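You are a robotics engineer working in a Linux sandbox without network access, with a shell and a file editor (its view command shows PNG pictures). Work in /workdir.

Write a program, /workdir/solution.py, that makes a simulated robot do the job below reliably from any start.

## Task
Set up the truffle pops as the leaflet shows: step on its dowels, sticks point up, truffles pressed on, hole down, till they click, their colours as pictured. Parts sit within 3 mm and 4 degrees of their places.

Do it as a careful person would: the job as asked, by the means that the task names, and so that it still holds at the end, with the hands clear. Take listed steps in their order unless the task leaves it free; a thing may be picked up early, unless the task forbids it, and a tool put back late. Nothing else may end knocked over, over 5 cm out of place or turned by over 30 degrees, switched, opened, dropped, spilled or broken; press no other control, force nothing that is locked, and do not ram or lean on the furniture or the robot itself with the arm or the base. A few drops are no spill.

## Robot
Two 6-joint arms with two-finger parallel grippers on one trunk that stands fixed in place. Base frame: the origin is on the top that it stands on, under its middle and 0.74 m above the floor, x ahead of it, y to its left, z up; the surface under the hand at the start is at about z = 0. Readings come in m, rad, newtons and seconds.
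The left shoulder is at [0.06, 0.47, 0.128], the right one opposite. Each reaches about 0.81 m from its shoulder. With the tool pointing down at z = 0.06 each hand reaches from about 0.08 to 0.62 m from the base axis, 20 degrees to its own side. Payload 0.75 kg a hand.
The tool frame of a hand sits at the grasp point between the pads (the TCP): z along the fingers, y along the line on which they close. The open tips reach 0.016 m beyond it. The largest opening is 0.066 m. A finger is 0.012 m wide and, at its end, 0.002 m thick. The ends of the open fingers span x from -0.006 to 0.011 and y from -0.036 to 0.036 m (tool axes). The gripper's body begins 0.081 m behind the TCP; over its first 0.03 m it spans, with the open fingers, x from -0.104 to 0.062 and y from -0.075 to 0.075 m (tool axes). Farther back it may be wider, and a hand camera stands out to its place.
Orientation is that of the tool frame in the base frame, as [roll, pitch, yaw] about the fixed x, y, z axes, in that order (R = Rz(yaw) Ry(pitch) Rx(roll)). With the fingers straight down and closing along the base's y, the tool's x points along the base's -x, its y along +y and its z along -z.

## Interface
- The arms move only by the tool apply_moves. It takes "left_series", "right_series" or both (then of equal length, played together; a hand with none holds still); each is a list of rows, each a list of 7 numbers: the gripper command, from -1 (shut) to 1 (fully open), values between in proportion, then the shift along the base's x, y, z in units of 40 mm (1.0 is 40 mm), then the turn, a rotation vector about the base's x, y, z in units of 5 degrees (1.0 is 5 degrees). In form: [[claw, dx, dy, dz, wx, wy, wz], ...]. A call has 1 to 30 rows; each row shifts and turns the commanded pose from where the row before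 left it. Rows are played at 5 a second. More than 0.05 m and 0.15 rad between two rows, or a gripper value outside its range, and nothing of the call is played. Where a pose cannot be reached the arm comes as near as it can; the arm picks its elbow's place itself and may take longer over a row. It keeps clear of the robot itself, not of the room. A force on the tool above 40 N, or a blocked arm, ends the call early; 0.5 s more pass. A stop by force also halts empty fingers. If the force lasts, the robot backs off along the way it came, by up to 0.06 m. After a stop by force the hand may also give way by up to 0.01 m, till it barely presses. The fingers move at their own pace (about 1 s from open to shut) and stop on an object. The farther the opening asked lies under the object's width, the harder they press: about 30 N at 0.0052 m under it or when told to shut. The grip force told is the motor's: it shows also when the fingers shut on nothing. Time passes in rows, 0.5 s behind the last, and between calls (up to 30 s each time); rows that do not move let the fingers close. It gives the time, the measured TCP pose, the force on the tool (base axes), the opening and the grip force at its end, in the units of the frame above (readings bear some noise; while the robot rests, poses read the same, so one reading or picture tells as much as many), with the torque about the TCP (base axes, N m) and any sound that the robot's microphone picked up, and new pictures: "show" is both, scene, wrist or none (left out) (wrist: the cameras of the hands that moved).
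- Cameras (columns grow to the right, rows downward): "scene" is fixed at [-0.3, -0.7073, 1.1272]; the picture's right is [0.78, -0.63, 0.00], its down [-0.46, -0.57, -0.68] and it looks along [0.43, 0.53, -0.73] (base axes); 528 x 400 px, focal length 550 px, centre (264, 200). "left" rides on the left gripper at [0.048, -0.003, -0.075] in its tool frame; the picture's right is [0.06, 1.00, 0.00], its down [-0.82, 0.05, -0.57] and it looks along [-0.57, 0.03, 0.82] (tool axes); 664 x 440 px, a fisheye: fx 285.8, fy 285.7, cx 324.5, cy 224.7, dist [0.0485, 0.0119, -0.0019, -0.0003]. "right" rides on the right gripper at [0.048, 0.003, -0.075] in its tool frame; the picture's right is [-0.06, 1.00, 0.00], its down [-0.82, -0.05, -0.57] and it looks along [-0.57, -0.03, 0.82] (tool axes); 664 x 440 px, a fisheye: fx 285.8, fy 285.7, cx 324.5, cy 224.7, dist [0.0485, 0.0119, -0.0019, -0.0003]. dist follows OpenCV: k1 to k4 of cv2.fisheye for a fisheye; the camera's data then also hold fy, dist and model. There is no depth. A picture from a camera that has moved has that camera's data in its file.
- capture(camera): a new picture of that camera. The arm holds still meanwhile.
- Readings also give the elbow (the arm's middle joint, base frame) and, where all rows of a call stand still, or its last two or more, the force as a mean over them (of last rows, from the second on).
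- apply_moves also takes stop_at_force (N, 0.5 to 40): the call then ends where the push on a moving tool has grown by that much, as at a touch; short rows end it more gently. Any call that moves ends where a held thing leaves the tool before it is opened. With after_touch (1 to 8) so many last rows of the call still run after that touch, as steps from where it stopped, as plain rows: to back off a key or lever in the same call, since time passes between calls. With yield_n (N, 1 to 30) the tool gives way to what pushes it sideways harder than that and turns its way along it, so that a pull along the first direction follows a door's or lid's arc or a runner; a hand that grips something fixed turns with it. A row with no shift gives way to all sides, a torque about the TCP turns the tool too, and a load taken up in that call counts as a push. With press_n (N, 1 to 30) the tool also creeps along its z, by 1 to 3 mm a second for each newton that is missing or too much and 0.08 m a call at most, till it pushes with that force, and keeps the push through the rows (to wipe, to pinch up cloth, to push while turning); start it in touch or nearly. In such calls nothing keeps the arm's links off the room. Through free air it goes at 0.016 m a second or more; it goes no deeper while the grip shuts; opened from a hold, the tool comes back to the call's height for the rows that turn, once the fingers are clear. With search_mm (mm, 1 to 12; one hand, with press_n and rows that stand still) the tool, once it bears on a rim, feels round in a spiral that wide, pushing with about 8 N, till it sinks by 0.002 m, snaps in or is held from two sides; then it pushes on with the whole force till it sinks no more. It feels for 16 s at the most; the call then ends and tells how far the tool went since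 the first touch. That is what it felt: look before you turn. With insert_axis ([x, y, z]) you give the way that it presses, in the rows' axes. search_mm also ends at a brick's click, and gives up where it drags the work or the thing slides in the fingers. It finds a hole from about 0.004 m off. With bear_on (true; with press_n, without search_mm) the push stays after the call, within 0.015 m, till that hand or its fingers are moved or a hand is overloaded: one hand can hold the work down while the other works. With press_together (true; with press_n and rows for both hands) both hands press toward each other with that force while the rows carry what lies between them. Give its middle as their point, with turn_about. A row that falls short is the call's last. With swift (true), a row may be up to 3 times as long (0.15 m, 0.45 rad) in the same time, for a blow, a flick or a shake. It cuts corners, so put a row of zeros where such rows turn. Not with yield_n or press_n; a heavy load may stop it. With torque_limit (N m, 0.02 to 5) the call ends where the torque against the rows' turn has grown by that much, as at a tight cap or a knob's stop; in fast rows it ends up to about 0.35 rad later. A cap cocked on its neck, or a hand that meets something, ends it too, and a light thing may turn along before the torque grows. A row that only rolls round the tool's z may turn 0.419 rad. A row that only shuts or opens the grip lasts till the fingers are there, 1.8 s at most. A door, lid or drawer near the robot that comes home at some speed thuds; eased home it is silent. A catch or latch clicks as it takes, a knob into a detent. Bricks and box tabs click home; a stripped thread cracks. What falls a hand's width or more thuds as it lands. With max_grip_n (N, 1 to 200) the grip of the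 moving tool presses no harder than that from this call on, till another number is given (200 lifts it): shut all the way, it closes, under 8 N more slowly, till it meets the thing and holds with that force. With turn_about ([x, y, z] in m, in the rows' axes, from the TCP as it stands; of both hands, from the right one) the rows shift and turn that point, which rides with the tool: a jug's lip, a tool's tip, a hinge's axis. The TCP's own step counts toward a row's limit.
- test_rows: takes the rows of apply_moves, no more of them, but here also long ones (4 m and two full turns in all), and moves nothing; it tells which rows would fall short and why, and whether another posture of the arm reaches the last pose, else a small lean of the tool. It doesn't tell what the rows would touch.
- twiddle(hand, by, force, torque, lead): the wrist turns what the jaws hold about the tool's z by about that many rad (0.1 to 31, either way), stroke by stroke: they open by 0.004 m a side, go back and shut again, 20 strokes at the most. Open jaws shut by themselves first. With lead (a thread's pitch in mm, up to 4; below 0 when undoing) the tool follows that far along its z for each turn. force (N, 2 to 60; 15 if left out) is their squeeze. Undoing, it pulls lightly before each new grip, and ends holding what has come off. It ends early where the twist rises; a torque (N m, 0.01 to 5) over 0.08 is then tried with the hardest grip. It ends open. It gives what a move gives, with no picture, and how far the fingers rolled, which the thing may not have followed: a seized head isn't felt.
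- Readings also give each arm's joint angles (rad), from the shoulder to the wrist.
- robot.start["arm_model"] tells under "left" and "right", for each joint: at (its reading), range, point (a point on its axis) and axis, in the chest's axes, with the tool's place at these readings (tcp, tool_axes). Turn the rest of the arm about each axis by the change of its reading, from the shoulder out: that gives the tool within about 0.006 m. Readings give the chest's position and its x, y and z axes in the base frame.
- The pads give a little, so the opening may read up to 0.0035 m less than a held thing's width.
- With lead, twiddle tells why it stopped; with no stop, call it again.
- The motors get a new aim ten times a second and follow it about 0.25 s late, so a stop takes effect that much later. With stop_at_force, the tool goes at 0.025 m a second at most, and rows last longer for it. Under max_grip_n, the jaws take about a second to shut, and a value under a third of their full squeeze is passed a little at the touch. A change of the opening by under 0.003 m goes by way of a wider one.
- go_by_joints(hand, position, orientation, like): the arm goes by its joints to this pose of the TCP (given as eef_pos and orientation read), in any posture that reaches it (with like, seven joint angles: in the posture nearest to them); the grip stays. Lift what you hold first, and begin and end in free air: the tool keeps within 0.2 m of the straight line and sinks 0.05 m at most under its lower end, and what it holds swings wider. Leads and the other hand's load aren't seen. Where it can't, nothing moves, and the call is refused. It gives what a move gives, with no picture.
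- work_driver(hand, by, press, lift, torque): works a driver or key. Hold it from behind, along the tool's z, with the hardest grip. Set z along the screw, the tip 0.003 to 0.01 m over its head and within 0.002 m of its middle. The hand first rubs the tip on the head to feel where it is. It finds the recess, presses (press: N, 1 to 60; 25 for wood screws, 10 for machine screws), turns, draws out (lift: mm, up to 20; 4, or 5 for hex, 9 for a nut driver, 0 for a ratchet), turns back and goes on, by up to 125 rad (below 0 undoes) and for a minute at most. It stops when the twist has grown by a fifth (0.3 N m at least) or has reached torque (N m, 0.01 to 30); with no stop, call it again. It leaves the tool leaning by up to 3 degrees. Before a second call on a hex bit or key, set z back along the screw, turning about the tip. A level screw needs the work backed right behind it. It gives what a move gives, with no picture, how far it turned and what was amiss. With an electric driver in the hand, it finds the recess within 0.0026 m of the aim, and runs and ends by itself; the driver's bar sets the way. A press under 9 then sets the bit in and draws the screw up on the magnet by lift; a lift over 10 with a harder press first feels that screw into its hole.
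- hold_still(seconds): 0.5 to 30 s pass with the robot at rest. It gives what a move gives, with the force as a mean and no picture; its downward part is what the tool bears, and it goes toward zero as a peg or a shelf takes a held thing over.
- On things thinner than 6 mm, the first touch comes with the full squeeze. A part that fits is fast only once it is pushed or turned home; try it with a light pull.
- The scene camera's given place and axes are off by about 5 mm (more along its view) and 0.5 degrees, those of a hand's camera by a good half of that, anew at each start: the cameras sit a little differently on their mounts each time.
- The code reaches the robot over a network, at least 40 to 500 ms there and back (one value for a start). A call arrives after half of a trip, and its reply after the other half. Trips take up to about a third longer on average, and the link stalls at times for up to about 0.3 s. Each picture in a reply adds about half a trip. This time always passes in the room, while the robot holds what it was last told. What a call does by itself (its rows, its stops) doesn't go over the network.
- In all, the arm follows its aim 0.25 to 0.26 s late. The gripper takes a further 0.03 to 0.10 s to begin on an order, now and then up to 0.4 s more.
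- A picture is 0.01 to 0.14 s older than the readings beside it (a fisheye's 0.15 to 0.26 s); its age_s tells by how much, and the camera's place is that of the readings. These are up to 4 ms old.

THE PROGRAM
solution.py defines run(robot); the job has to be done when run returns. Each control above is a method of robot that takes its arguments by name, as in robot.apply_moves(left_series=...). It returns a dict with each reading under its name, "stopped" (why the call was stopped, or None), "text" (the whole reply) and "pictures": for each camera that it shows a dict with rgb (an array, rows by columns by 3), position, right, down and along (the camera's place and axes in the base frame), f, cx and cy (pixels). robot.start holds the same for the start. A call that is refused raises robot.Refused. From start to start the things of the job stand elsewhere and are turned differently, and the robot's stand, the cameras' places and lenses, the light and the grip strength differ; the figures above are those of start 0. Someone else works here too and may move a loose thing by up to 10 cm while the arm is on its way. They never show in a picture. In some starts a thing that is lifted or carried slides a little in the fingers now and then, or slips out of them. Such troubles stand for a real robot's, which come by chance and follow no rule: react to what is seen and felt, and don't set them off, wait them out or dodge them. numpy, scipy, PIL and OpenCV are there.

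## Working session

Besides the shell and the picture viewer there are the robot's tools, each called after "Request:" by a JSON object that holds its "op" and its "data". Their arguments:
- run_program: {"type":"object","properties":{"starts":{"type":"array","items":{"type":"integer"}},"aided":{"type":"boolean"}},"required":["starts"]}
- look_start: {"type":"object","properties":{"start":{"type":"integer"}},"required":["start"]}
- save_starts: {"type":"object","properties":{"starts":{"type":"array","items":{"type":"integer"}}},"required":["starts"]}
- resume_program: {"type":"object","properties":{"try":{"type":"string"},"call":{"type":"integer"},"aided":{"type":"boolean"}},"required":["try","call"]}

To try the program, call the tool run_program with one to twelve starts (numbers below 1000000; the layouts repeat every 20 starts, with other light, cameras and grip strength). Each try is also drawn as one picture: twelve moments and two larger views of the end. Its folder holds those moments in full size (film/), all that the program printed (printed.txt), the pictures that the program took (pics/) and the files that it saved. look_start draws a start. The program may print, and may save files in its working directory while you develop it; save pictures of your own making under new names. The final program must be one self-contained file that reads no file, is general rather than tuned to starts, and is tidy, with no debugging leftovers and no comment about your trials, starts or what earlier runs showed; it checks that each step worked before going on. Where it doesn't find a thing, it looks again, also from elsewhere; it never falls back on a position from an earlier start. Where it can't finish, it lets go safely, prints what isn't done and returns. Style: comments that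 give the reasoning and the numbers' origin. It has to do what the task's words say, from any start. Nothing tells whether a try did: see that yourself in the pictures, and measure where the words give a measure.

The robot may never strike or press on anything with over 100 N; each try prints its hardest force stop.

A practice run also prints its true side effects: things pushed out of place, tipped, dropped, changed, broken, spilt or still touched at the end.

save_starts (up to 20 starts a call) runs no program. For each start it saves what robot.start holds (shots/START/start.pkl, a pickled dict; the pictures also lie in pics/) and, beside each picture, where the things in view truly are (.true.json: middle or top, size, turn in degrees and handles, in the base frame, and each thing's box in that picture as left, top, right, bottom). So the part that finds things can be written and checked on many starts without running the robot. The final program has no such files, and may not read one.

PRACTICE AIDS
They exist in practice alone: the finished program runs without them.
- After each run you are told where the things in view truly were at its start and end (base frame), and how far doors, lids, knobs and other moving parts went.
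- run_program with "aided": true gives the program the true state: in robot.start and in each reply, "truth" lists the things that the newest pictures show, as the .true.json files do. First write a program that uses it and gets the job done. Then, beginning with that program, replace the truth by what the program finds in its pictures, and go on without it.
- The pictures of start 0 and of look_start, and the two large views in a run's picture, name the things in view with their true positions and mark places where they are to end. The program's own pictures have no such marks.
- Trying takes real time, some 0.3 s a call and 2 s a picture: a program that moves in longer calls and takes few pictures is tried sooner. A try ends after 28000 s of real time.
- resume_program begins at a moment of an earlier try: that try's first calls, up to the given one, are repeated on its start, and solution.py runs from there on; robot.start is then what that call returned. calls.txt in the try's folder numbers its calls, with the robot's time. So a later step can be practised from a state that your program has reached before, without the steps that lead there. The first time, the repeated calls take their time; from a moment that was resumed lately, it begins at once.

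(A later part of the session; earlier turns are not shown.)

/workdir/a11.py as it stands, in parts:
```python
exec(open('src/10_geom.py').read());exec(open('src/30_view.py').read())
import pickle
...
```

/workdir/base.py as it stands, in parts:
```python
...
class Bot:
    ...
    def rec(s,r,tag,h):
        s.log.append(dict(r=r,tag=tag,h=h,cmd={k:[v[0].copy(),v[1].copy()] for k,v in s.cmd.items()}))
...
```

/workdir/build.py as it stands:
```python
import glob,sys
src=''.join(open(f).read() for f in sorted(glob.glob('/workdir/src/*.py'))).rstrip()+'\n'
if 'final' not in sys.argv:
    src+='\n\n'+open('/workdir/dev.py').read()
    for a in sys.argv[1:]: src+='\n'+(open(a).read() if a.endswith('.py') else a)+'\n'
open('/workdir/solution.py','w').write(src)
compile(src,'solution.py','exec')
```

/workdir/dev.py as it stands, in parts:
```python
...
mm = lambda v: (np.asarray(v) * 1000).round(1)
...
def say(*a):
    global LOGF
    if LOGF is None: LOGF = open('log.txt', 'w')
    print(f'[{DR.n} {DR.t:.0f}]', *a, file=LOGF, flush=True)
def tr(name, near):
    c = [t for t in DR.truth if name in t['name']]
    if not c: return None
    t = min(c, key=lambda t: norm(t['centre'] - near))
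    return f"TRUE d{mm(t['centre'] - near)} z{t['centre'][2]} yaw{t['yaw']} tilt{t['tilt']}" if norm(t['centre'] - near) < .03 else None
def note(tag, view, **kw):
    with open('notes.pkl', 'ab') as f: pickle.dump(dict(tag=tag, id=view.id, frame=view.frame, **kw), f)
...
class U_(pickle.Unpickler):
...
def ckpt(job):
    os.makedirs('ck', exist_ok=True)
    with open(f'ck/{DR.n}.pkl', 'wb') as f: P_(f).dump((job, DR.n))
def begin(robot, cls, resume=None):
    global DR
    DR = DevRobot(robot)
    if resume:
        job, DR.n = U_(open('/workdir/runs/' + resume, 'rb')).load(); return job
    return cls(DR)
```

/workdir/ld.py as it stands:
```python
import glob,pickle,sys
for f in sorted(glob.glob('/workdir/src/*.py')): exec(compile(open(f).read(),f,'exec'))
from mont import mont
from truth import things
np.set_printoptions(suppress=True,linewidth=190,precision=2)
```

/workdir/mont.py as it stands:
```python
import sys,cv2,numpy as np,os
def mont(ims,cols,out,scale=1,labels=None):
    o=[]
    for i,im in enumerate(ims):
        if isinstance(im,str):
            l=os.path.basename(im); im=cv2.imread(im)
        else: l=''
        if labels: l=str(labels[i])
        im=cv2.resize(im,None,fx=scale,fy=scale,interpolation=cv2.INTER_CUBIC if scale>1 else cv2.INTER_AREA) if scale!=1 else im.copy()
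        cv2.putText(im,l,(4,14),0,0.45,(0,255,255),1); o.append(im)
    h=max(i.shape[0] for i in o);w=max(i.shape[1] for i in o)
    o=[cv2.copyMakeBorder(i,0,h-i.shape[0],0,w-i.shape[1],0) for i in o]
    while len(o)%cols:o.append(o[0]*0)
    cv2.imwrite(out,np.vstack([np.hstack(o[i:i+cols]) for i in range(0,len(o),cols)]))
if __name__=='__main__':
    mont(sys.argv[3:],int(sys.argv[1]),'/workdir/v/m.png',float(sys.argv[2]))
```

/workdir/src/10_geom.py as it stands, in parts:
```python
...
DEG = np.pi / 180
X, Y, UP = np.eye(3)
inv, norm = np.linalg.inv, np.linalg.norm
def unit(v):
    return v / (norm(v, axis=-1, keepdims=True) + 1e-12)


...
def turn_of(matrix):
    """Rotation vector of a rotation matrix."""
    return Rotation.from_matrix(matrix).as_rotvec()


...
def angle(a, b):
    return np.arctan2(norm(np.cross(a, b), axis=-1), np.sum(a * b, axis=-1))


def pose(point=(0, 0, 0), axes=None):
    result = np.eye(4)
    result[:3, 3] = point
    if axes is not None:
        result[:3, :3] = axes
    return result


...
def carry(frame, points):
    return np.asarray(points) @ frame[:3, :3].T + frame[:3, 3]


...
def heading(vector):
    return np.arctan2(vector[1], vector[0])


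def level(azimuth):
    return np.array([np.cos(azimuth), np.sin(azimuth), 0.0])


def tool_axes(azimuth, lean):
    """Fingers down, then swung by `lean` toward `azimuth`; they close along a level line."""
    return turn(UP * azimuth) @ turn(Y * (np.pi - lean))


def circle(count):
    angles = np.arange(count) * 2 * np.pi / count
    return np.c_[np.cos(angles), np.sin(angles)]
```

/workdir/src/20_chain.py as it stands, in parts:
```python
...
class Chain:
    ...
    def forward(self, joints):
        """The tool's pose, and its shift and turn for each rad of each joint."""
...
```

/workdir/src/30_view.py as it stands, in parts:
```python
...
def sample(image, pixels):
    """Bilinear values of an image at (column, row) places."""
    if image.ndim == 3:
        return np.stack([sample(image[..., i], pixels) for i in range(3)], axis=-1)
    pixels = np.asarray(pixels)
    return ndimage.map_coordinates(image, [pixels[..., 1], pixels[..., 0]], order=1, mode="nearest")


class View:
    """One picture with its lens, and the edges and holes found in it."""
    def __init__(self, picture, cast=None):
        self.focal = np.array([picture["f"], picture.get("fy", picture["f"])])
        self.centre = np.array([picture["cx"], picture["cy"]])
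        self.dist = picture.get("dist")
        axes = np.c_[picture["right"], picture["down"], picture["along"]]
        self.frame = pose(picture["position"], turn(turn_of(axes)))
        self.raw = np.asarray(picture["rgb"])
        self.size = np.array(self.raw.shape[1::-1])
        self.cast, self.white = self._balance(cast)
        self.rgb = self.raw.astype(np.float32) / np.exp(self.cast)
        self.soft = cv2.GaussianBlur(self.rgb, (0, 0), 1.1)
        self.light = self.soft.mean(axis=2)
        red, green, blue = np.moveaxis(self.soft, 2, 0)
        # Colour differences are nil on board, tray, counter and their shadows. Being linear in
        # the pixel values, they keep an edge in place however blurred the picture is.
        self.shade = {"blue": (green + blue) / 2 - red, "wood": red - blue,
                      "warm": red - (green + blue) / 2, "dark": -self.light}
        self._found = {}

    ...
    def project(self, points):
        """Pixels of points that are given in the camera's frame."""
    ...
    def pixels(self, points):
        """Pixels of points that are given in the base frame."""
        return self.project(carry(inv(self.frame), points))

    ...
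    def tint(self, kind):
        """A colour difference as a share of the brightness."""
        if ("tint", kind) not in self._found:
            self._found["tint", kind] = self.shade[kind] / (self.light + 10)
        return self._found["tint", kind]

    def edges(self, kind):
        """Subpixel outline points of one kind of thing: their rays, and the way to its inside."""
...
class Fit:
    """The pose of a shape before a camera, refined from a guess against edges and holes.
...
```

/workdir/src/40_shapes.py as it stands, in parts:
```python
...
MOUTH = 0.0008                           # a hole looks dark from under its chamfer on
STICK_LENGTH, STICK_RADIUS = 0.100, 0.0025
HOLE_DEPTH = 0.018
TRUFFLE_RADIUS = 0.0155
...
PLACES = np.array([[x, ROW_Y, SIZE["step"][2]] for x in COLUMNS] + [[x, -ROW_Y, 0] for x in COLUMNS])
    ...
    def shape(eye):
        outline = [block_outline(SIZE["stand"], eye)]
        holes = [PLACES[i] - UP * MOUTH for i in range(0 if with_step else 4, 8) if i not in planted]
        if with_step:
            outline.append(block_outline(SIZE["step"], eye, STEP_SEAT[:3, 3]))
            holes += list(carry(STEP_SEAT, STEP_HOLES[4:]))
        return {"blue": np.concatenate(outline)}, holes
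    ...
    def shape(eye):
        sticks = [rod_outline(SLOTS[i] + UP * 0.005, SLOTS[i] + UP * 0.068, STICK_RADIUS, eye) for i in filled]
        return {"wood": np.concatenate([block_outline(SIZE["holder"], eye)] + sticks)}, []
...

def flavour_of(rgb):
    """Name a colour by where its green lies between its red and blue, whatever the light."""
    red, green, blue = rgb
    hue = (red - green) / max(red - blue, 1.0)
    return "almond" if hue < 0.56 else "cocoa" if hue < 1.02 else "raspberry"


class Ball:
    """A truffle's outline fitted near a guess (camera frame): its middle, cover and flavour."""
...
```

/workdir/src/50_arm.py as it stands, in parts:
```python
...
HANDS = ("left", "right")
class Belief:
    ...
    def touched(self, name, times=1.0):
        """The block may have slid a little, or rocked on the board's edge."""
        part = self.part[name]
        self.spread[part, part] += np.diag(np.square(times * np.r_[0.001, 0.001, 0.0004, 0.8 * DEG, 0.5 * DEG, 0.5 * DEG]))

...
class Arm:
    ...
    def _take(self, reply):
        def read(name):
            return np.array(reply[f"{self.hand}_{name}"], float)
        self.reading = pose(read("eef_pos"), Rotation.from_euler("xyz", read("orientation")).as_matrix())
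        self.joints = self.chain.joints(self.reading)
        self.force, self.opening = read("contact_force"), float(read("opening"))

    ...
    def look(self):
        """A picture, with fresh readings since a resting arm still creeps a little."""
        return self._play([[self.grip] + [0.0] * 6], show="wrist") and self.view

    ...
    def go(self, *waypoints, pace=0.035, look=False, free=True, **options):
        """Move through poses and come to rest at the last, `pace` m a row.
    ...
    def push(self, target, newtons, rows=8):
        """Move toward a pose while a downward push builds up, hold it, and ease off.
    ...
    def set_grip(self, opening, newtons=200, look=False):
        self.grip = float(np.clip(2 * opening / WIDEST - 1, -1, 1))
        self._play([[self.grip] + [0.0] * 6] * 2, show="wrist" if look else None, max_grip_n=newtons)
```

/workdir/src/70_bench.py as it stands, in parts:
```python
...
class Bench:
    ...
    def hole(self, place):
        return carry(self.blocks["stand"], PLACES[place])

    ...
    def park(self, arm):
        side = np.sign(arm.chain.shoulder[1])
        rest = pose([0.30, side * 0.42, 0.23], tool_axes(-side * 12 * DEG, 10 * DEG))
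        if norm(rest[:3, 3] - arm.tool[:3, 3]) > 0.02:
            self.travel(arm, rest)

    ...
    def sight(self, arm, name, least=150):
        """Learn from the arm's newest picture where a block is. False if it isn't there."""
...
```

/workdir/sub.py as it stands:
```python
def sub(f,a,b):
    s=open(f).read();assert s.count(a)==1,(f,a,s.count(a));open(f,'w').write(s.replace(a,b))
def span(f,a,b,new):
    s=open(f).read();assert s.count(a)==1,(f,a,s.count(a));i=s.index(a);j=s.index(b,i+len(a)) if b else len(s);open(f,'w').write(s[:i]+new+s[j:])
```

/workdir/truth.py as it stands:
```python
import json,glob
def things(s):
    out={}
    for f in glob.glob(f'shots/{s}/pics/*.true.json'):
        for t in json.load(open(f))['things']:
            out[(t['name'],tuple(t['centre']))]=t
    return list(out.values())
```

```bash
cd /workdir && cat runs/007_start2/log.txt | cut -c1-170; ls runs/007_start2/im | tr '\n' ' '
```

```text
[115 288] ball 1.0 almond [ 192.4 -221.8   34.1] [ 8.7  1.9 47.9] TRUE d[ 3.6  2.8 -5.1] z0.029 yaw51.0 tilt0
[116 290] ball 1.0 almond [ 191.4 -222.8   33. ] [ 5.5  0.1 27.8] TRUE d[ 4.6  3.8 -4. ] z0.029 yaw51.0 tilt0
[117 292] ball 1.0 almond [ 192.  -222.4   31.9] [ 0.7 -0.1  8.7] TRUE d[ 4.   3.4 -2.9] z0.029 yaw51.0 tilt0
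[118 294] ball 1.0 almond [ 191.8 -222.2   31.8] [0.2 0.5 7.1] TRUE d[ 4.2  3.2 -2.8] z0.029 yaw51.0 tilt0
[119 296] ball 0.8333333333333334 almond [ 192.8 -222.    32.1] [-0.4 -0.   7. ] TRUE d[ 4.2  3.  -2.1] z0.03 yaw52.0 tilt1
[119 296] opening 0.0319
[120 298] ball 0.8333333333333334 almond [ 193.  -222.5   82.3] [-0.5 -0.   7.1] TRUE d[ 4.   2.5 -2.3] z0.08 yaw52.0 tilt1
[121 303] ball 0.7083333333333334 almond [321.  -40.3 250.8] [-0.2 -0.2  6.7] TRUE d[5.  4.3 4.2] z0.255 yaw75.0 tilt60
[126 320]       fit r stand e370 h4 s1.5 [ 0.1 -1.5 -0.7] [-2.1  0.6 -0.2]
[127 322]       fit r stand e424 h3 s1.1 [-0.5  0.1 -0.5] [-0.3  0.3  0. ]
[127 322] ball 0.8333333333333334 almond [191.1  65.2 137.8] [-0.  0.  7.] TRUE d[ 3.9  1.8 -2.8] z0.135 yaw73.0 tilt2
[127 322] err [ 1.4 -1.  15.9] TRUE d[ 6.4 -0.2  2.1] z0.074 yaw-88.0 tilt3 TRUE d[ 2.2 -1.3 -3.8] z0.034 yaw100.0 tilt2
[128 324]       fit r stand e418 h3 s1.2 [ 1.1 -0.3 -0. ] [-0.2 -0.2  0.1]
[128 324] ball 0.7916666666666666 almond [190.5  66.3 142.3] [-0.1 -0.   7.1] TRUE d[ 3.5  2.7 -2.3] z0.14 yaw73.0 tilt1
[128 324] err [ 1.  -0.1 20.3] TRUE d[ 4.5 -0.4  2.1] z0.074 yaw-87.0 tilt5 TRUE d[ 2.3 -1.6 -3.8] z0.034 yaw100.0 tilt2
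[129 326]       fit r stand e417 h3 s1.0 [ 0.7 -0.2 -0. ] [ 0.  -0.1 -0.1]
[129 326] ball 0.8333333333333334 almond [188.9  67.5 143.2] [-0.1 -0.   7. ] TRUE d[ 4.1  3.5 -2.2] z0.141 yaw73.0 tilt1
[129 326] err [-0.6  1.  21.3] TRUE d[ 4.5 -0.5  2.1] z0.074 yaw-87.0 tilt5 TRUE d[ 2.3 -1.7 -3.8] z0.034 yaw100.0 tilt2
[130 328]       fit r stand e422 h3 s0.6 [-0.7  0.2 -0.2] [-0.2  0.2  0. ]
[130 328] ball 0.8333333333333334 almond [190.9  66.3 135. ] [0.1 0.  6.9] TRUE d[ 4.1  2.7 -3. ] z0.132 yaw75.0 tilt28
[130 328] down 0.012 [ 1.7 -0.  13. ] [ 0.   1.1 -1. ] TRUE d[ 6.9 -2.3  2. ] z0.074 yaw-88.0 tilt2
[131 330]       fit r stand e456 h3 s3.3 [-0.6 -1.  -1. ] [ 1.9 -0.8 -0.1]
[131 330] ball 0.7916666666666666 almond [189.4  66.  129.9] [0. 0. 7.] TRUE d[ 3.6  3.  -2.9] z0.127 yaw75.0 tilt26
[131 330] down 0.008 [-3.4  0.8  9.5] [ 0.2  0.9 -1.5] TRUE d[ 3.2 -1.2  1.6] z0.072 yaw-88.0 tilt3
[132 332]       fit r stand e468 h3 s0.4 [-0.4  0.2 -0.1] [ 0.3  0.1 -0. ]
[132 332] ball 0.8333333333333334 almond [191.9  64.7 125. ] [-0.2  0.   6.2] TRUE d[ 4.1  3.3 -3. ] z0.122 yaw77.0 tilt13
[132 332] down 0.004 [-1.2 -0.4  4.7] [-0.7 -2.8 -2.4] TRUE d[ 3.9 -0.1  1.7] z0.072 yaw-88.0 tilt2
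[133 333]       fit r stand e470 h3 s0.6 [-0.6  0.2 -0.1] [-0.1  0.1  0.1]
[133 333] ball 0.8333333333333334 almond [193.2  64.2 123.1] [-0.4  0.   5.9] TRUE d[ 3.8  2.8 -3.1] z0.12 yaw77.0 tilt11
[133 333] down 0 [ 0.4 -0.6  2.8] [-0.4  1.4 -0.2] TRUE d[5.2 0.2 1.7] z0.072 yaw-88.0 tilt1
[134 335] opening 0.0301
[136 338] ball 0.7916666666666666 almond [194.1  64.3 122.8] [-0.4  0.   5.8] TRUE d[ 3.9  2.7 -2.8] z0.12 yaw77.0 tilt11
[136 338] push 3 [ 1.2 -0.5  2.5] [0.6 7.2 4.7] TRUE d[5.2 0.2 1.7] z0.072 yaw-90.0 tilt1
[138 342] ball 0.7916666666666666 almond [194.7  64.2 122.5] [-0.4  0.   5.8] TRUE d[ 4.3  2.8 -2.5] z0.12 yaw77.0 tilt11
[138 342] push 7 [ 1.9 -0.6  2.2] [0.7 5.5 9.9] TRUE d[6.2 0.2 0.7] z0.071 yaw-90.0 tilt1
[140 346] ball 0.7916666666666666 almond [194.8  63.8 121.7] [-0.4  0.   5.8] TRUE d[ 4.2  3.2 -2.7] z0.119 yaw77.0 tilt11
[140 346] push 12 [ 2.  -1.   1.4] [ 0.8  5.  16.5] TRUE d[6.2 0.2 0.7] z0.071 yaw-90.0 tilt1
[142 350]    >> heard: snap
[142 350] ball 0.625 almond [193.9  57.4 121.6] [ -3.6   0.1 -15.3] TRUE d[ 4.1  2.6 -1.6] z0.12 yaw77.0 tilt2
[142 350] push 18 [ 1.1 -7.4  1.3] [-0.6  0.1 13.3] TRUE d[ 5.2 -2.8  0.7] z0.071 yaw-90.0 tilt3
[145 355] ball 1.0 almond [193.8  57.4 126. ] [ 1.8  1.6 36.2] TRUE d[ 3.2  2.6 -5. ] z0.121 yaw77.0 tilt3
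[145 355] TRUE d[ 4.2 -1.8  1.7] z0.072 yaw-90.0 tilt3
[147 361] ball 1.0 cocoa [ 467.8 -197.4   34.4] [11.9  1.9 53.4] TRUE d[ 3.2  2.4 -5.4] z0.029 yaw-165.0 tilt0
[148 363] ball 1.0 cocoa [ 466.1 -198.4   32.9] [ 3.9  0.9 29. ] TRUE d[ 4.9  3.4 -3.9] z0.029 yaw-165.0 tilt0
[149 365] ball 1.0 cocoa [ 466.9 -197.4   31.7] [-2.2  0.5  9.1] TRUE d[ 4.1  2.4 -2.7] z0.029 yaw-165.0 tilt0
[150 366] ball 1.0 cocoa [ 465.7 -197.5   31.4] [-1.   1.3  6.6] TRUE d[ 5.3  2.5 -2.4] z0.029 yaw-165.0 tilt0
[151 368] ball 0.7916666666666666 cocoa [ 466.7 -198.4   31.4] [-0.9  0.2  6.7] TRUE d[ 5.3  2.4 -2.4] z0.029 yaw-165.0 tilt0
[151 368] opening 0.0316
[152 370] ball 0.8333333333333334 cocoa [ 467.3 -198.3   77. ] [-0.9  0.2  6.7] TRUE d[ 5.7  2.3 -2. ] z0.075 yaw-165.0 tilt0
[153 375] ball 0.7916666666666666 cocoa [325.2 -40.6 261. ] [-0.6  0.3  6.3] TRUE d[4.8 4.6 3. ] z0.264 yaw-130.0 tilt61
0115_right.jpg 0116_right.jpg 0117_right.jpg 0118_right.jpg 0119_right.jpg 0120_right.jpg 0121_right.jpg 0122_left.jpg 0124_left.jpg 0126_right.jpg 0127_right.jpg 0128_right.jpg 0129_right.jpg 0130_right.jpg 0131_right.jpg 0132_right.jpg 0133_right.jpg 0136_right.jpg 0138_right.jpg 0140_right.jpg 0142_right.jpg 0145_right.jpg 0147_right.jpg 0148_right.jpg 0149_right.jpg 0150_right.jpg 0151_right.jpg 0152_right.jpg 0153_right.jpg 0154_left.jpg 0156_left.jpg 
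```

```bash
cd /workdir && cat > nv.py <<'E'
from ld import *
def notes(run):
    f=open(f'runs/{run}/notes.pkl','rb');N=[]
    try:
        while 1:N.append(pickle.load(f))
    except EOFError:pass
    for n in N:n['run']=run
    return N
def V(n):
    s=int(n['run'].split('start')[1]);cam=n['id'].split('_')[1]
    p=dict(n.get('lens') or pickle.load(open(f'shots/{s}/start.pkl','rb'))['pictures'][cam]);p['rgb']=cv2.imread(f"runs/{n['run']}/im/{n['id']}.jpg")[...,::-1]
    v=View(p,n.get('cast'));v.frame=n['frame'];return v
def crop(v,c,r=50,k=4,marks=(),im=None):
    im=v.raw[...,::-1] if im is None else im
    M=np.array([[k,0,k*(r-c[0])],[0,k,k*(r-c[1])]],float);o=cv2.warpAffine(np.ascontiguousarray(im),M,(int(2*r*k),int(2*r*k)),flags=cv2.INTER_CUBIC)
    for p,col in marks:
        for q in np.reshape(p,(-1,2)):cv2.circle(o,tuple((M@np.r_[q,1]).round().astype(int).tolist()),1,col,-1)
    return o
E
cat > t1.py <<'E'
from nv import *
N=notes('007_start2');o=[]
for n in N:
    v=V(n)
    if n['tag']=='hole':o.append(crop(v,v.pixels(n['middle']),marks=[(v.pixels(n['middle']),(0,255,0)),(v.pixels(n['middle']+n['hole']*.0155),(255,0,0))]))
    else:o.append(crop(v,v.pixels(n['tip']),marks=[(v.pixels(n['tip']),(0,255,0)),(v.pixels(n['foot']),(255,0,0))]))
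o.append(cv2.resize(cv2.imread('runs/007_start2/im/0122_left.jpg'),(400,265)))
mont(o,3,'v/m.png')
E
python3 t1.py
```

```text
(no output)
```

View /workdir/v/m.png

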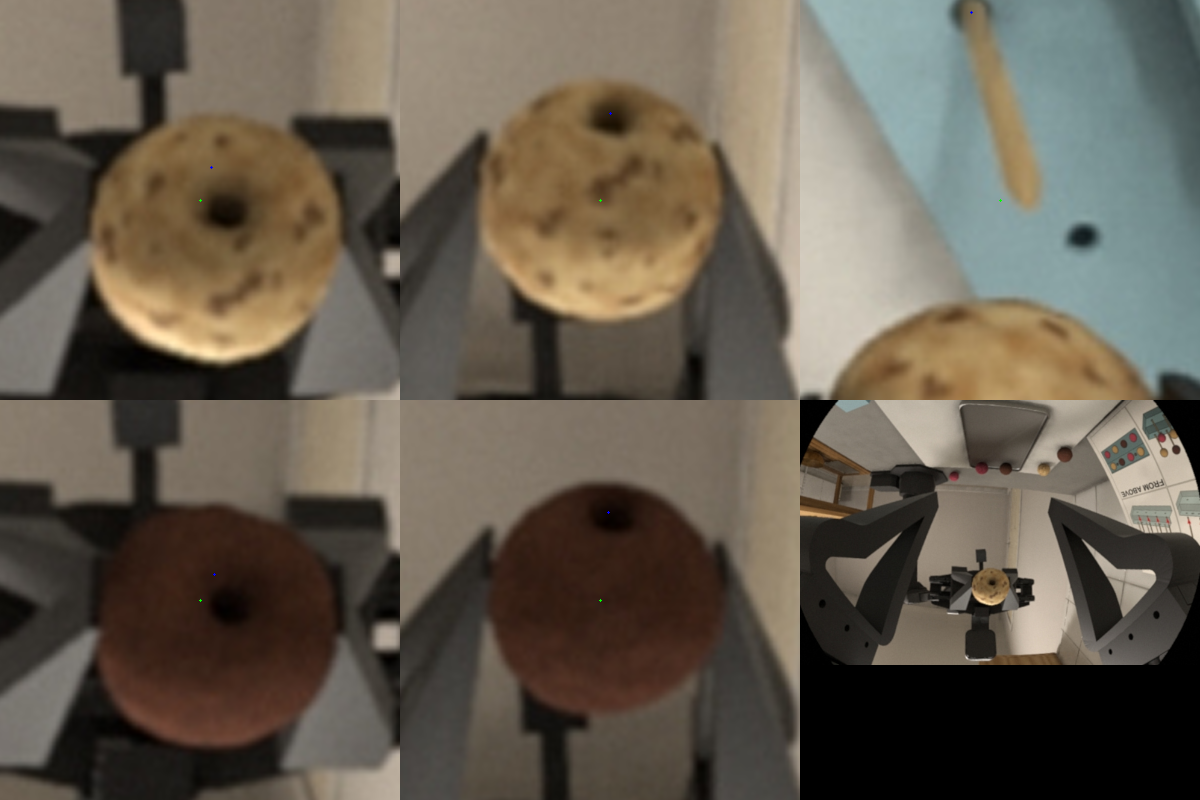

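```bash
cd /workdir
python3 - <<'E'
from sub import *
sub('src/30_view.py','''"wood": red - blue,
''','''"wood": red - blue, "tan": green - blue,
''')
sub('src/40_shapes.py','def flavour_of(rgb):','''def stick_match(view, feet, ways, buried=0.0):
    """How well sticks (camera frame) fit a picture: the contrast at their sides, point and foot."""
    lengths = np.r_[np.linspace(buried + 0.005, 0.088, 12), 0.093, 0.097]
    radii = np.interp(lengths, [0.090, STICK_LENGTH], [STICK_RADIUS, POINT_RADIUS])[:, None]
    axis = feet[:, None] + ways[:, None] * lengths[:, None]
    side = unit(np.cross(ways, feet))
    tips = feet + ways * STICK_LENGTH

    def contrast(points, outward):
        step = outward * norm(points, axis=-1, keepdims=True) * 1.3 / view.focal[0]
        inner, outer = (sample(view.tint("tan"), view.project(points + k * step)) for k in (-1, 1))
        return np.tanh((inner - outer) / 0.3)

    sides = sum(contrast(axis + radii * s[:, None], s[:, None]).mean(axis=1) for s in (side, -side)) / 2
    onward = unit(np.cross(tips, side))
    return (sides, contrast(tips + onward * POINT_RADIUS, onward),
            contrast(feet + np.cross(ways, side) * STICK_RADIUS, unit(np.cross(side, feet))))


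def grid(*ranges):
    """All combinations of 2 n + 1 values each within +-half, for (half, n) pairs."""
    return np.array(list(itertools.product(*(np.linspace(-half, half, 2 * n + 1) for half, n in ranges))))


def standing_stick(view, socket):
    """A stick that leans in a loose hole whose bottom has the pose `socket`.

    Gives its direction in that frame and the contrast at its sides and point.
    """
    frame = inv(view.frame) @ socket
    leans = grid((0.07, 20), (0.07, 20))
    ways = unit(np.c_[leans, np.ones(len(leans))])
    feet = (UP - ways) * HOLE_DEPTH / 2
    sides, point, _ = stick_match(view, carry(frame, feet), ways @ frame[:3, :3].T, HOLE_DEPTH)
    best = np.argmax(sides + 0.4 * point - 20 * np.sum(leans ** 2, axis=1))
    return ways[best], sides[best], point[best]


def flavour_of(rgb):''')
sub('src/40_shapes.py','STICK_LENGTH, STICK_RADIUS = 0.100, 0.0025','STICK_LENGTH, STICK_RADIUS, POINT_RADIUS = 0.100, 0.0025, 0.0007')
E
cat > x2.py <<'E'
def run(robot):
    b=begin(robot,Bench,'007_start2/ck/129.pkl')
    L,arm=b.arms;place=5;c,Q=b.c,b.Q
    arm.set_grip(0,200)
    def see():
        B=Ball(arm.view,carry(inv(arm.mount),c),15);return carry(arm.mount,B.middle)
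    way=UP
    sock=lambda:b.blocks['stand']@pose(PLACES[place]-UP*HOLE_DEPTH)
    tip=lambda:carry(sock(),UP*.009+way*.091)
    tg=lambda h:pose(tip()+UP*h,Q)@pose(-c)
    def rep(*a):
        m=carry(arm.tool,c);say(*a,mm(c),mm(m-tip()),arm.force,tr('truffle',m),tr('stick',b.tip(place)-UP*.05))
    for h in(.06,.05,.045):
        arm.go(tg(h),look=True);b.belief.touched('stand',.3);b.sight(arm,'stand');way,s,p=standing_stick(arm.view,sock());say(mm(way*.091),s,p);note('tip',arm.view,foot=b.hole(place),tip=tip())
    for i in range(4):
        arm.go(tg(.021),pace=.015,look=True);b.sight(arm,'stand');c=see();rep('err')
        if norm((carry(arm.tool,c)-tip())[:2])<.0007:break
    ckpt(b)
    for h in(.012,.006,.003,.001,-.001,-.003):
        arm.go(tg(h),pace=.003,free=False,look=True);b.belief.touched('stand');b.sight(arm,'stand');c=see();rep('down',h)
        if 'snap' in arm.heard:return
    for F in(2,4,7,10,13):
        arm.push(arm.tool,F);s='snap' in arm.heard;arm.look();c=see();rep('push',F)
        if s:return
E
python3 build.py x2.py
```

```text
(no output)
```

Request:
{"op": "resume_program", "data": {"try": "007_start2", "call": 129, "aided": true}}

```text
start 2: the program ran to its end; ended at 348 s after 13 calls; force stops 0; side effects: pop ball2 is still touched; pop stick6 does not stay where it was left; picture: runs/008_start2/film.png
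truly, at the start (base frame, m): pop stand middle [0.165, 0.086, 0.034], turned 101.0 degrees; upper step middle [0.384, 0.057, 0.029], turned -90.0 degrees; pop stick middle [0.304, 0.36, 0.07], turned -90.0 degrees; pop stick middle [0.304, 0.318, 0.07], turned -90.0 degrees; pop stick middle [0.304, 0.276, 0.07], turned -90.0 degrees; pop stick middle [0.304, 0.234, 0.07], turned -90.0 degrees; pop stick middle [0.354, 0.36, 0.07], turned -90.0 degrees; pop stick middle [0.354, 0.318, 0.07], turned -90.0 degrees; pop stick middle [0.354, 0.276, 0.07], turned -90.0 degrees; pop stick middle [0.354, 0.234, 0.07], turned -90.0 degrees; raspberry truffle middle [0.318, 0.13, 0.029], turned -83.0 degrees; cocoa truffle middle [0.471, -0.195, 0.029], turned -165.0 degrees; almond truffle middle [0.196, -0.219, 0.029], turned 51.0 degrees; raspberry truffle middle [0.297, -0.312, 0.033], turned -71.0 degrees; almond truffle middle [0.455, -0.288, 0.029], turned 159.0 degrees; raspberry truffle middle [0.201, -0.434, 0.015], turned 172.0 degrees
truly, at the end (base frame, m): pop stand middle [0.164, 0.086, 0.034], turned 101.0 degrees; upper step middle [0.136, 0.081, 0.055], turned -80.0 degrees; pop stick middle [0.303, 0.36, 0.07], turned -89.0 degrees; pop stick middle [0.303, 0.318, 0.07], turned -89.0 degrees; pop stick middle [0.304, 0.276, 0.07], turned -89.0 degrees; pop stick middle [0.304, 0.234, 0.07], turned -89.0 degrees; pop stick middle [0.353, 0.361, 0.07], turned -89.0 degrees; pop stick middle [0.196, 0.067, 0.071], turned -88.0 degrees; pop stick middle [0.131, 0.107, 0.102], turned 86.0 degrees; raspberry truffle middle [0.318, 0.13, 0.029], turned -83.0 degrees; cocoa truffle middle [0.471, -0.195, 0.029], turned -165.0 degrees; almond truffle middle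 [0.195, 0.07, 0.12], turned 67.0 degrees; raspberry truffle middle [0.297, -0.312, 0.033], turned -71.0 degrees; almond truffle middle [0.455, -0.288, 0.029], turned 159.0 degrees; raspberry truffle middle [0.201, -0.434, 0.015], turned 172.0 degrees; cocoa truffle middle [0.359, -0.303, 0.033], turned -177.0 degrees
```

```bash
cd /workdir; cat runs/008_start2/log.txt | grep -v ' fit ' | cut -c1-200
```

```text
[131 328] [ 1.9  1.6 91. ] 0.513412 0.4430939
[132 330] [ 1.6  1.9 91. ] 0.50824 0.50628805
[133 332] [ 2.2  1.6 91. ] 0.51572675 0.4910799
[134 334] err [0. 0. 7.] [-1.3 -0.2 22.7] [ 2.6 11.4  2.4] TRUE d[ 3.7  3.  -2.4] z0.142 yaw67.0 tilt1 TRUE d[ 4.5 -0.3  2.1] z0.074 yaw-87.0 tilt5
[135 335] err [-0.  0.  7.] [-1.3 -1.4 17.6] [1.3 9.6 0.1] TRUE d[ 3.8  3.  -2.3] z0.137 yaw67.0 tilt1 TRUE d[4.7 0.6 2.1] z0.074 yaw-87.0 tilt5
[136 337] err [-0.  0.  7.] [ 1.7  0.2 23.7] [2.6 6.5 0.5] TRUE d[ 4.8  2.4 -2.4] z0.143 yaw67.0 tilt1 TRUE d[ 4.6 -0.4  2.1] z0.074 yaw-88.0 tilt5
[137 338] err [-0.   0.1  7. ] [-0.2 -1.6 19.2] [ 3.  14.2  1.8] TRUE d[ 3.8  4.  -1.9] z0.139 yaw67.0 tilt1 TRUE d[ 4.7 -0.7  2.1] z0.074 yaw-88.0 tilt5
[138 340] down 0.012 [0.  0.  6.9] [-0.7  0.8 14.5] [-1.  -4.3 -3.5] TRUE d[ 3.4  3.3 -2.2] z0.134 yaw67.0 tilt1 TRUE d[4.8 2.  2.1] z0.074 yaw-87.0 tilt6
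[139 343] down 0.006 [ 0.  -0.   6.9] [-1.6 -0.1  6.5] [ 2.3  5.9 -1.9] TRUE d[ 3.5  2.8 -2.3] z0.125 yaw67.0 tilt1 TRUE d[4.  1.6 2. ] z0.073 yaw-89.0 tilt5
[140 344] down 0.003 [ 0.  -0.   6.9] [-2.9 -1.2  2.9] [-0.1  4.6 -0.7] TRUE d[ 3.9  2.9 -3.1] z0.12 yaw67.0 tilt1 TRUE d[2.1 1.7 1.7] z0.072 yaw-89.0 tilt5
[141 346] down 0.001 [ 0.  -0.   6.9] [-1.   0.5  3.7] [ 2.6 10.6  2.3] TRUE d[ 4.2  3.2 -2.9] z0.121 yaw67.0 tilt1 TRUE d[3.3 2.6 1.7] z0.072 yaw-88.0 tilt5
[142 348]    >> heard: snap
[142 348] down -0.001 [-0.  0.  7.] [-0.   1.   2.6] [1.2 2.6 0.8] TRUE d[ 4.1  2.6 -2.9] z0.12 yaw67.0 tilt0 TRUE d[3.2 3.5 0.7] z0.071 yaw-88.0 tilt5
```

```bash
cd /workdir && cat >> nv.py <<'E'
def load(p):
    g=dict(globals());exec(open('dev.py').read().split('_vi = View')[0]+'class U_'+open('dev.py').read().split('class U_')[1],g)
    class R: start={};Refused=None
    return g['begin'](R,None,p)
def draw(v,frame,shape,k=2,im=None,col=(0,0,255)):
    if im is None: im=cv2.resize(v.raw[...,::-1],None,fx=k,fy=k,interpolation=cv2.INTER_CUBIC)
    ol,h=shape(inv(frame)[:3,3]);P=[s[0]+t*(s[1]-s[0]) for S in ol.values() for s in S for t in np.linspace(0,1,int(norm(s[1]-s[0])/.004)+2)]+list(h)
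    for p in v.project(carry(frame,P)):cv2.circle(im,(int(round(p[0]*k+(k-1)/2)),int(round(p[1]*k+(k-1)/2))),1,col,-1)
    return im
E
cat > t1.py <<'E'
from nv import *
N=notes('008_start2');b=load('008_start2/ck/137.pkl');S=b.blocks['stand'];print(S.round(4)*1000,heading(S[:,0])/DEG)
for h in HANDS:print((b.belief.errors[h].reshape(5,6)*1000).round(1))
for n in N:
    v=V(n);g=inv(v.frame)@S
    F=Fit(v,b.shape('stand'),g,np.diag(np.square([.01]*3+[.1]*3)),10);print(F.change[:3]*1000,F.change[3:]/DEG,np.sqrt(np.diag(F.spread))*1000,F.support,F.hole_count)
cv2.imwrite('v/m.png',draw(v,F.pose,b.shape('stand')))
E
python3 t1.py; grep fit runs/008_start2/log.txt
```

```text
[[-155.9 -985.9  -61.6  161.5]
 [ 987.6 -156.8   10.7   87.9]
 [ -20.2  -59.1  998.    37.8]
 [   0.     0.     0.  1000. ]] 98.9679971111606
[[-26.3   4.9   1.1  37.  -27.9 -13.8]
 [  0.   -6.1   5.2   0.4  -3.2   0. ]
 [  3.5   0.2   0.2   7.9 -11.1   1. ]
 [  0.    0.    0.   -0.    0.    0. ]
 [  0.    0.    0.    0.    0.    0. ]]
[[ -2.3  18.5 -10.   -5.5  31.7  57.3]
 [  0.  -18.6  -2.7  -1.2   0.1   0. ]
 [  3.3   1.2   0.4  -0.2  -5.8   1.2]
 [ -0.3  -0.3   0.1   1.1   5.3   0.1]
 [  0.2  -0.1  -0.1   0.3   0.4  -0.1]]
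[-0.201 -0.294  0.159] [0.288 0.034 0.035] [0.243 0.1   0.498 8.988 4.815 1.893] [197   0   0   2   0 158   0  14   0   4] 4
[-0.516 -0.091  0.172] [ 0.317 -0.028  0.033] [0.219 0.097 0.44  8.391 4.555 1.822] [203   0   0   0   0 169   0  10   0   0] 4
[-0.522 -0.096 -0.019] [-0.055  0.    -0.001] [0.21  0.097 0.466 8.849 4.253 1.794] [200   0   0   3   0 182   0   6   0   0] 4
[131 328]       fit r stand e375 h4 s1.1 [ 1.2 -2.1  0.1] [-0.2 -0.2 -0.1]
[132 330]       fit r stand e381 h4 s1.2 [-1.5  1.1 -0.2] [0.2 0.2 0. ]
[133 332]       fit r stand e401 h4 s0.4 [-0.3 -0.1  0. ] [-0.1  0.  -0. ]
[134 334]       fit r stand e417 h3 s0.4 [ 0.3  0.2 -0.2] [ 0. -0.  0.]
[135 335]       fit r stand e439 h3 s0.8 [0.7 0.3 0.1] [-0.  -0.1  0. ]
[136 337]       fit r stand e399 h3 s1.4 [-0.7 -1.4 -0.3] [-0.2  0.1  0. ]
[137 338]       fit r stand e432 h3 s2.3 [2.3 0.6 0.4] [ 0.1 -0.4 -0. ]
[138 340]       fit r stand e436 h3 s1.5 [-1.9  0.1 -0.6] [-0.1  0.4  0. ]
[139 343]       fit r stand e467 h3 s1.8 [-0.6 -0.3 -0.7] [ 1.  -0.4 -0. ]
[140 344]       fit r stand e480 h3 s1.7 [ 0.8 -0.5  0.1] [ 1.  -0.6  0.1]
[141 346]       fit r stand e461 h3 s0.3 [ 0.   0.1 -0.2] [-0.1  0.   0. ]
[142 348]       fit r stand e465 h3 s1.3 [-1.6  0.2 -0.1] [ 0.1  0.2 -0.1]
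```

View /workdir/v/m.png

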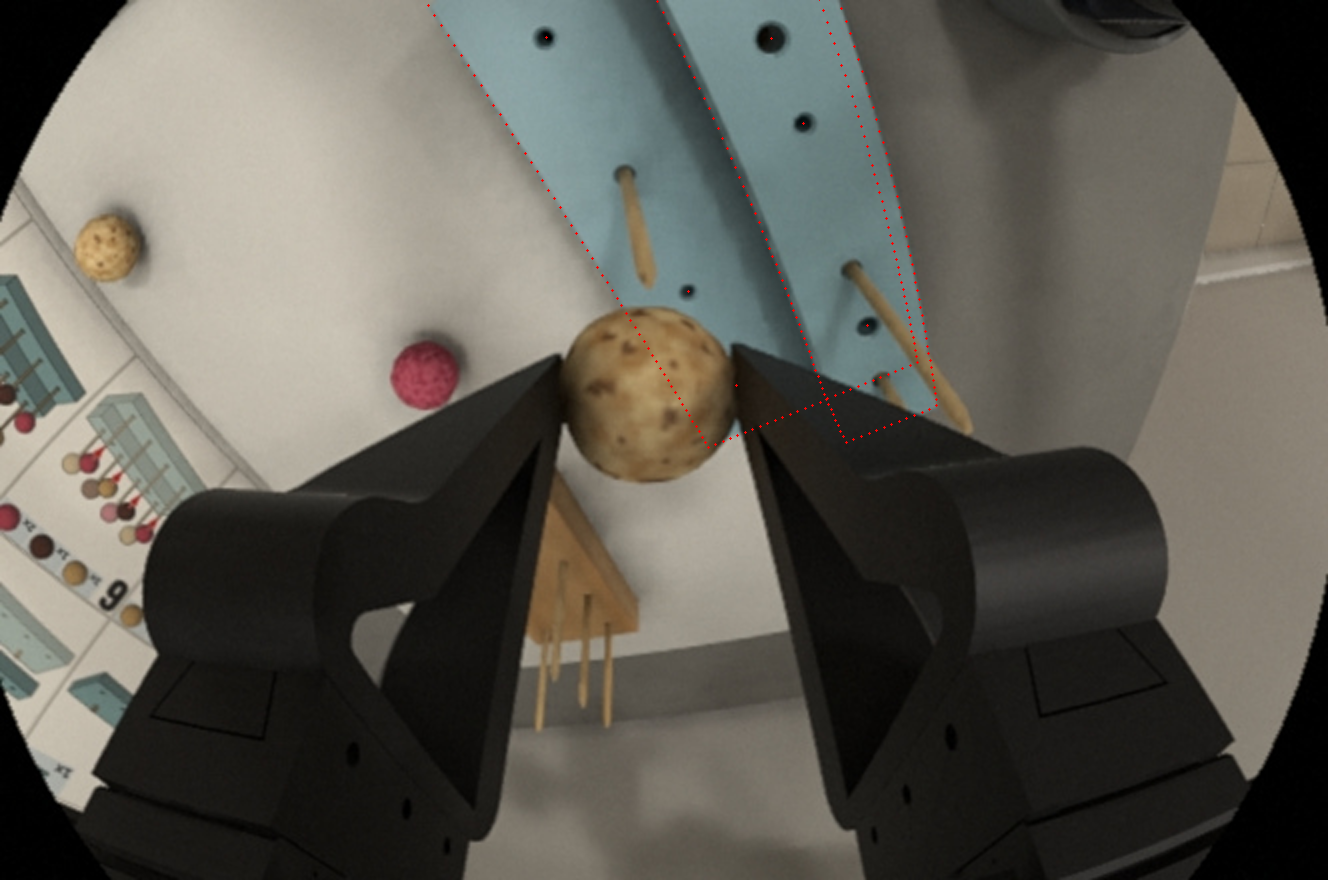

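```bash
cd /workdir && python3 -c "
from truth import things
for s in (0,2,4):
    for t in things(s):
        if 'truffle' in t['name']:print(t['size'],t['foot_top_z'],t['centre'][2],t['tilt'])
" | sort | uniq -c; cat > t1.py <<'E'
from nv import *
import json,os
P=pickle.load(open('shots/2/start.pkl','rb'))['pictures']
print(sorted(os.listdir('runs/007_start2/pics'))[:6],len(os.listdir('runs/007_start2/pics')))
fs=sorted(glob.glob('runs/007_start2/pics/*right.json'))
b=load('007_start2/ck/129.pkl');arm=b.arms[1]
for ids,gs in(((115,116,117,118),([8.7,1.9,47.9],[5.5,.1,27.8],[.7,0,8.7],[.2,.5,7.1])),((147,148,149,150),([11.9,1.9,53.4],[3.9,.9,29],[-2.2,.5,9.1],[-1,1.3,6.6]))):
  for i,g in zip(ids,gs):
    v=V(dict(run='007_start2',id=f'{i:04d}_right',frame=np.eye(4)));B=Ball(v,carry(inv(arm.mount),np.array(g)/1000),10)
    r,inw=v.edges('warm');w=unit(B.middle);m=(np.sin(angle(r,w))*norm(B.middle)-TRUFFLE_RADIUS)*1000;k=abs(m)<1.5
    print(i,norm(B.middle),np.percentile(m[k],[2,25,50,75,98]))
E
python3 t1.py
```

```text
      1 [0.033, 0.031, 0.031] [-0.007, 0.038] 0.015 83
      1 [0.033, 0.031, 0.031] [-0.012, 0.042] 0.015 127
      1 [0.033, 0.031, 0.031] [0.0, 0.031] 0.015 0
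      2 [0.033, 0.031, 0.031] [0.012, 0.049] 0.03 9
     10 [0.033, 0.031, 0.031] [0.014, 0.045] 0.029 0
      3 [0.033, 0.031, 0.031] [0.018, 0.049] 0.033 0
['143_left.json', '143_left.png', '147_right.json', '147_right.png', '149_right.json', '149_right.png'] 64
115 0.1344398730272624 [-0.396 -0.218 -0.036  0.232  0.484]
116 0.1167456092732391 [-0.449 -0.224 -0.031  0.247  0.488]
117 0.10142092822230282 [-0.465 -0.149 -0.032  0.198  0.449]
118 0.10039007751387193 [-0.37  -0.185 -0.034  0.179  0.441]
147 0.13864685713524955 [-0.429 -0.179  0.023  0.198  0.35 ]
148 0.11817726783114124 [-0.375 -0.169  0.008  0.148  0.381]
149 0.10319951887402447 [-0.358 -0.131  0.016  0.118  0.385]
150 0.10037731784916293 [-0.324 -0.119  0.012  0.12   0.313]
```

```bash
cd /workdir && ls runs; for d in runs/00[1-5]*; do echo $d $(ls $d | tr '\n' ' ') $(wc -l < $d/calls.txt); done; ls *.py
```

```text
002_start0
003_start1
003_start15
003_start4
003_start6
004_start3
005_start4
006_start2
007_start2
008_start2
runs/002_start0 calls.txt film film.png log.pkl pics printed.txt solution.py 17
runs/003_start1 calls.txt film film.png log.pkl pics printed.txt solution.py 69
runs/003_start15 calls.txt film film.png log.pkl pics printed.txt solution.py 69
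runs/003_start4 calls.txt film film.png log.pkl pics printed.txt solution.py 69
runs/003_start6 calls.txt film film.png log.pkl pics printed.txt solution.py 69
runs/004_start3 calls.txt film film.png log.pkl pics printed.txt solution.py 20
runs/005_start4 calls.txt film film.png log.pkl pics printed.txt solution.py 70
a1.py
a10.py
a11.py
a12.py
a13.py
a2.py
a3.py
a4.py
a5.py
a6.py
a7.py
a8.py
a9.py
base.py
build.py
dev.py
ld.py
mont.py
nv.py
solution.py
sub.py
t1.py
t2.py
truth.py
vis0.py
x1.py
x2.py
```

```bash
cd /workdir && mkdir -p old && mv a[0-9]*.py base.py vis0.py old/ && cat > x3.py <<'E'
def run(robot):
    b=begin(robot,Bench);rng=np.random.default_rng(int(abs(b.arms[0].reading[0,3])*1e4));L=[]
    for arm in b.arms:b.park(arm)
    for r,z,lean in((.52,.2,10),(.28,.2,5)):
        for arm in b.arms:
            s=np.sign(arm.chain.shoulder[1]);a=-s*(38 if r>.4 else 20)*DEG
            arm.go(pose(arm.chain.shoulder*[1,1,0]+level(a)*r+UP*z,tool_axes(a,lean*DEG)))
        for i in range(24):
            kw={};rec=[]
            for arm in b.arms:
                d=rng.choice([-1,1],6)*rng.choice([.5,1,2,3,5,10],6)/1000;lead=arm.SLACK*np.sign(d)*rng.choice([.6,.8,1,1.2]);end=arm.joints+d
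                fr=[arm.command]+[arm.chain.forward(j)[0] for j in(end+lead,end+lead,end)]
                kw[arm.hand+'_series']=[[1,*((q[:3,3]-p[:3,3])/.04).tolist(),*(turn_of(q[:3,:3]@p[:3,:3].T)/(5*DEG)).tolist()] for p,q in zip(fr,fr[1:])]
                arm.command=fr[-1];rec.append((arm.joints,d,lead))
            R=b.robot.apply_moves(**kw)
            for arm,(q,d,lead) in zip(b.arms,rec):
                arm._take(R);J=arm.chain.forward(q)[1]
                L.append(dict(hand=arm.hand,r=r,q=q,d=d,lead=lead,got=arm.joints-q,tau=J.T@np.r_[arm.force,R[arm.hand+'_ft_torque']]))
    pickle.dump(L,open('log.pkl','wb'))
E
python3 build.py x3.py
```

```text
(no output)
```

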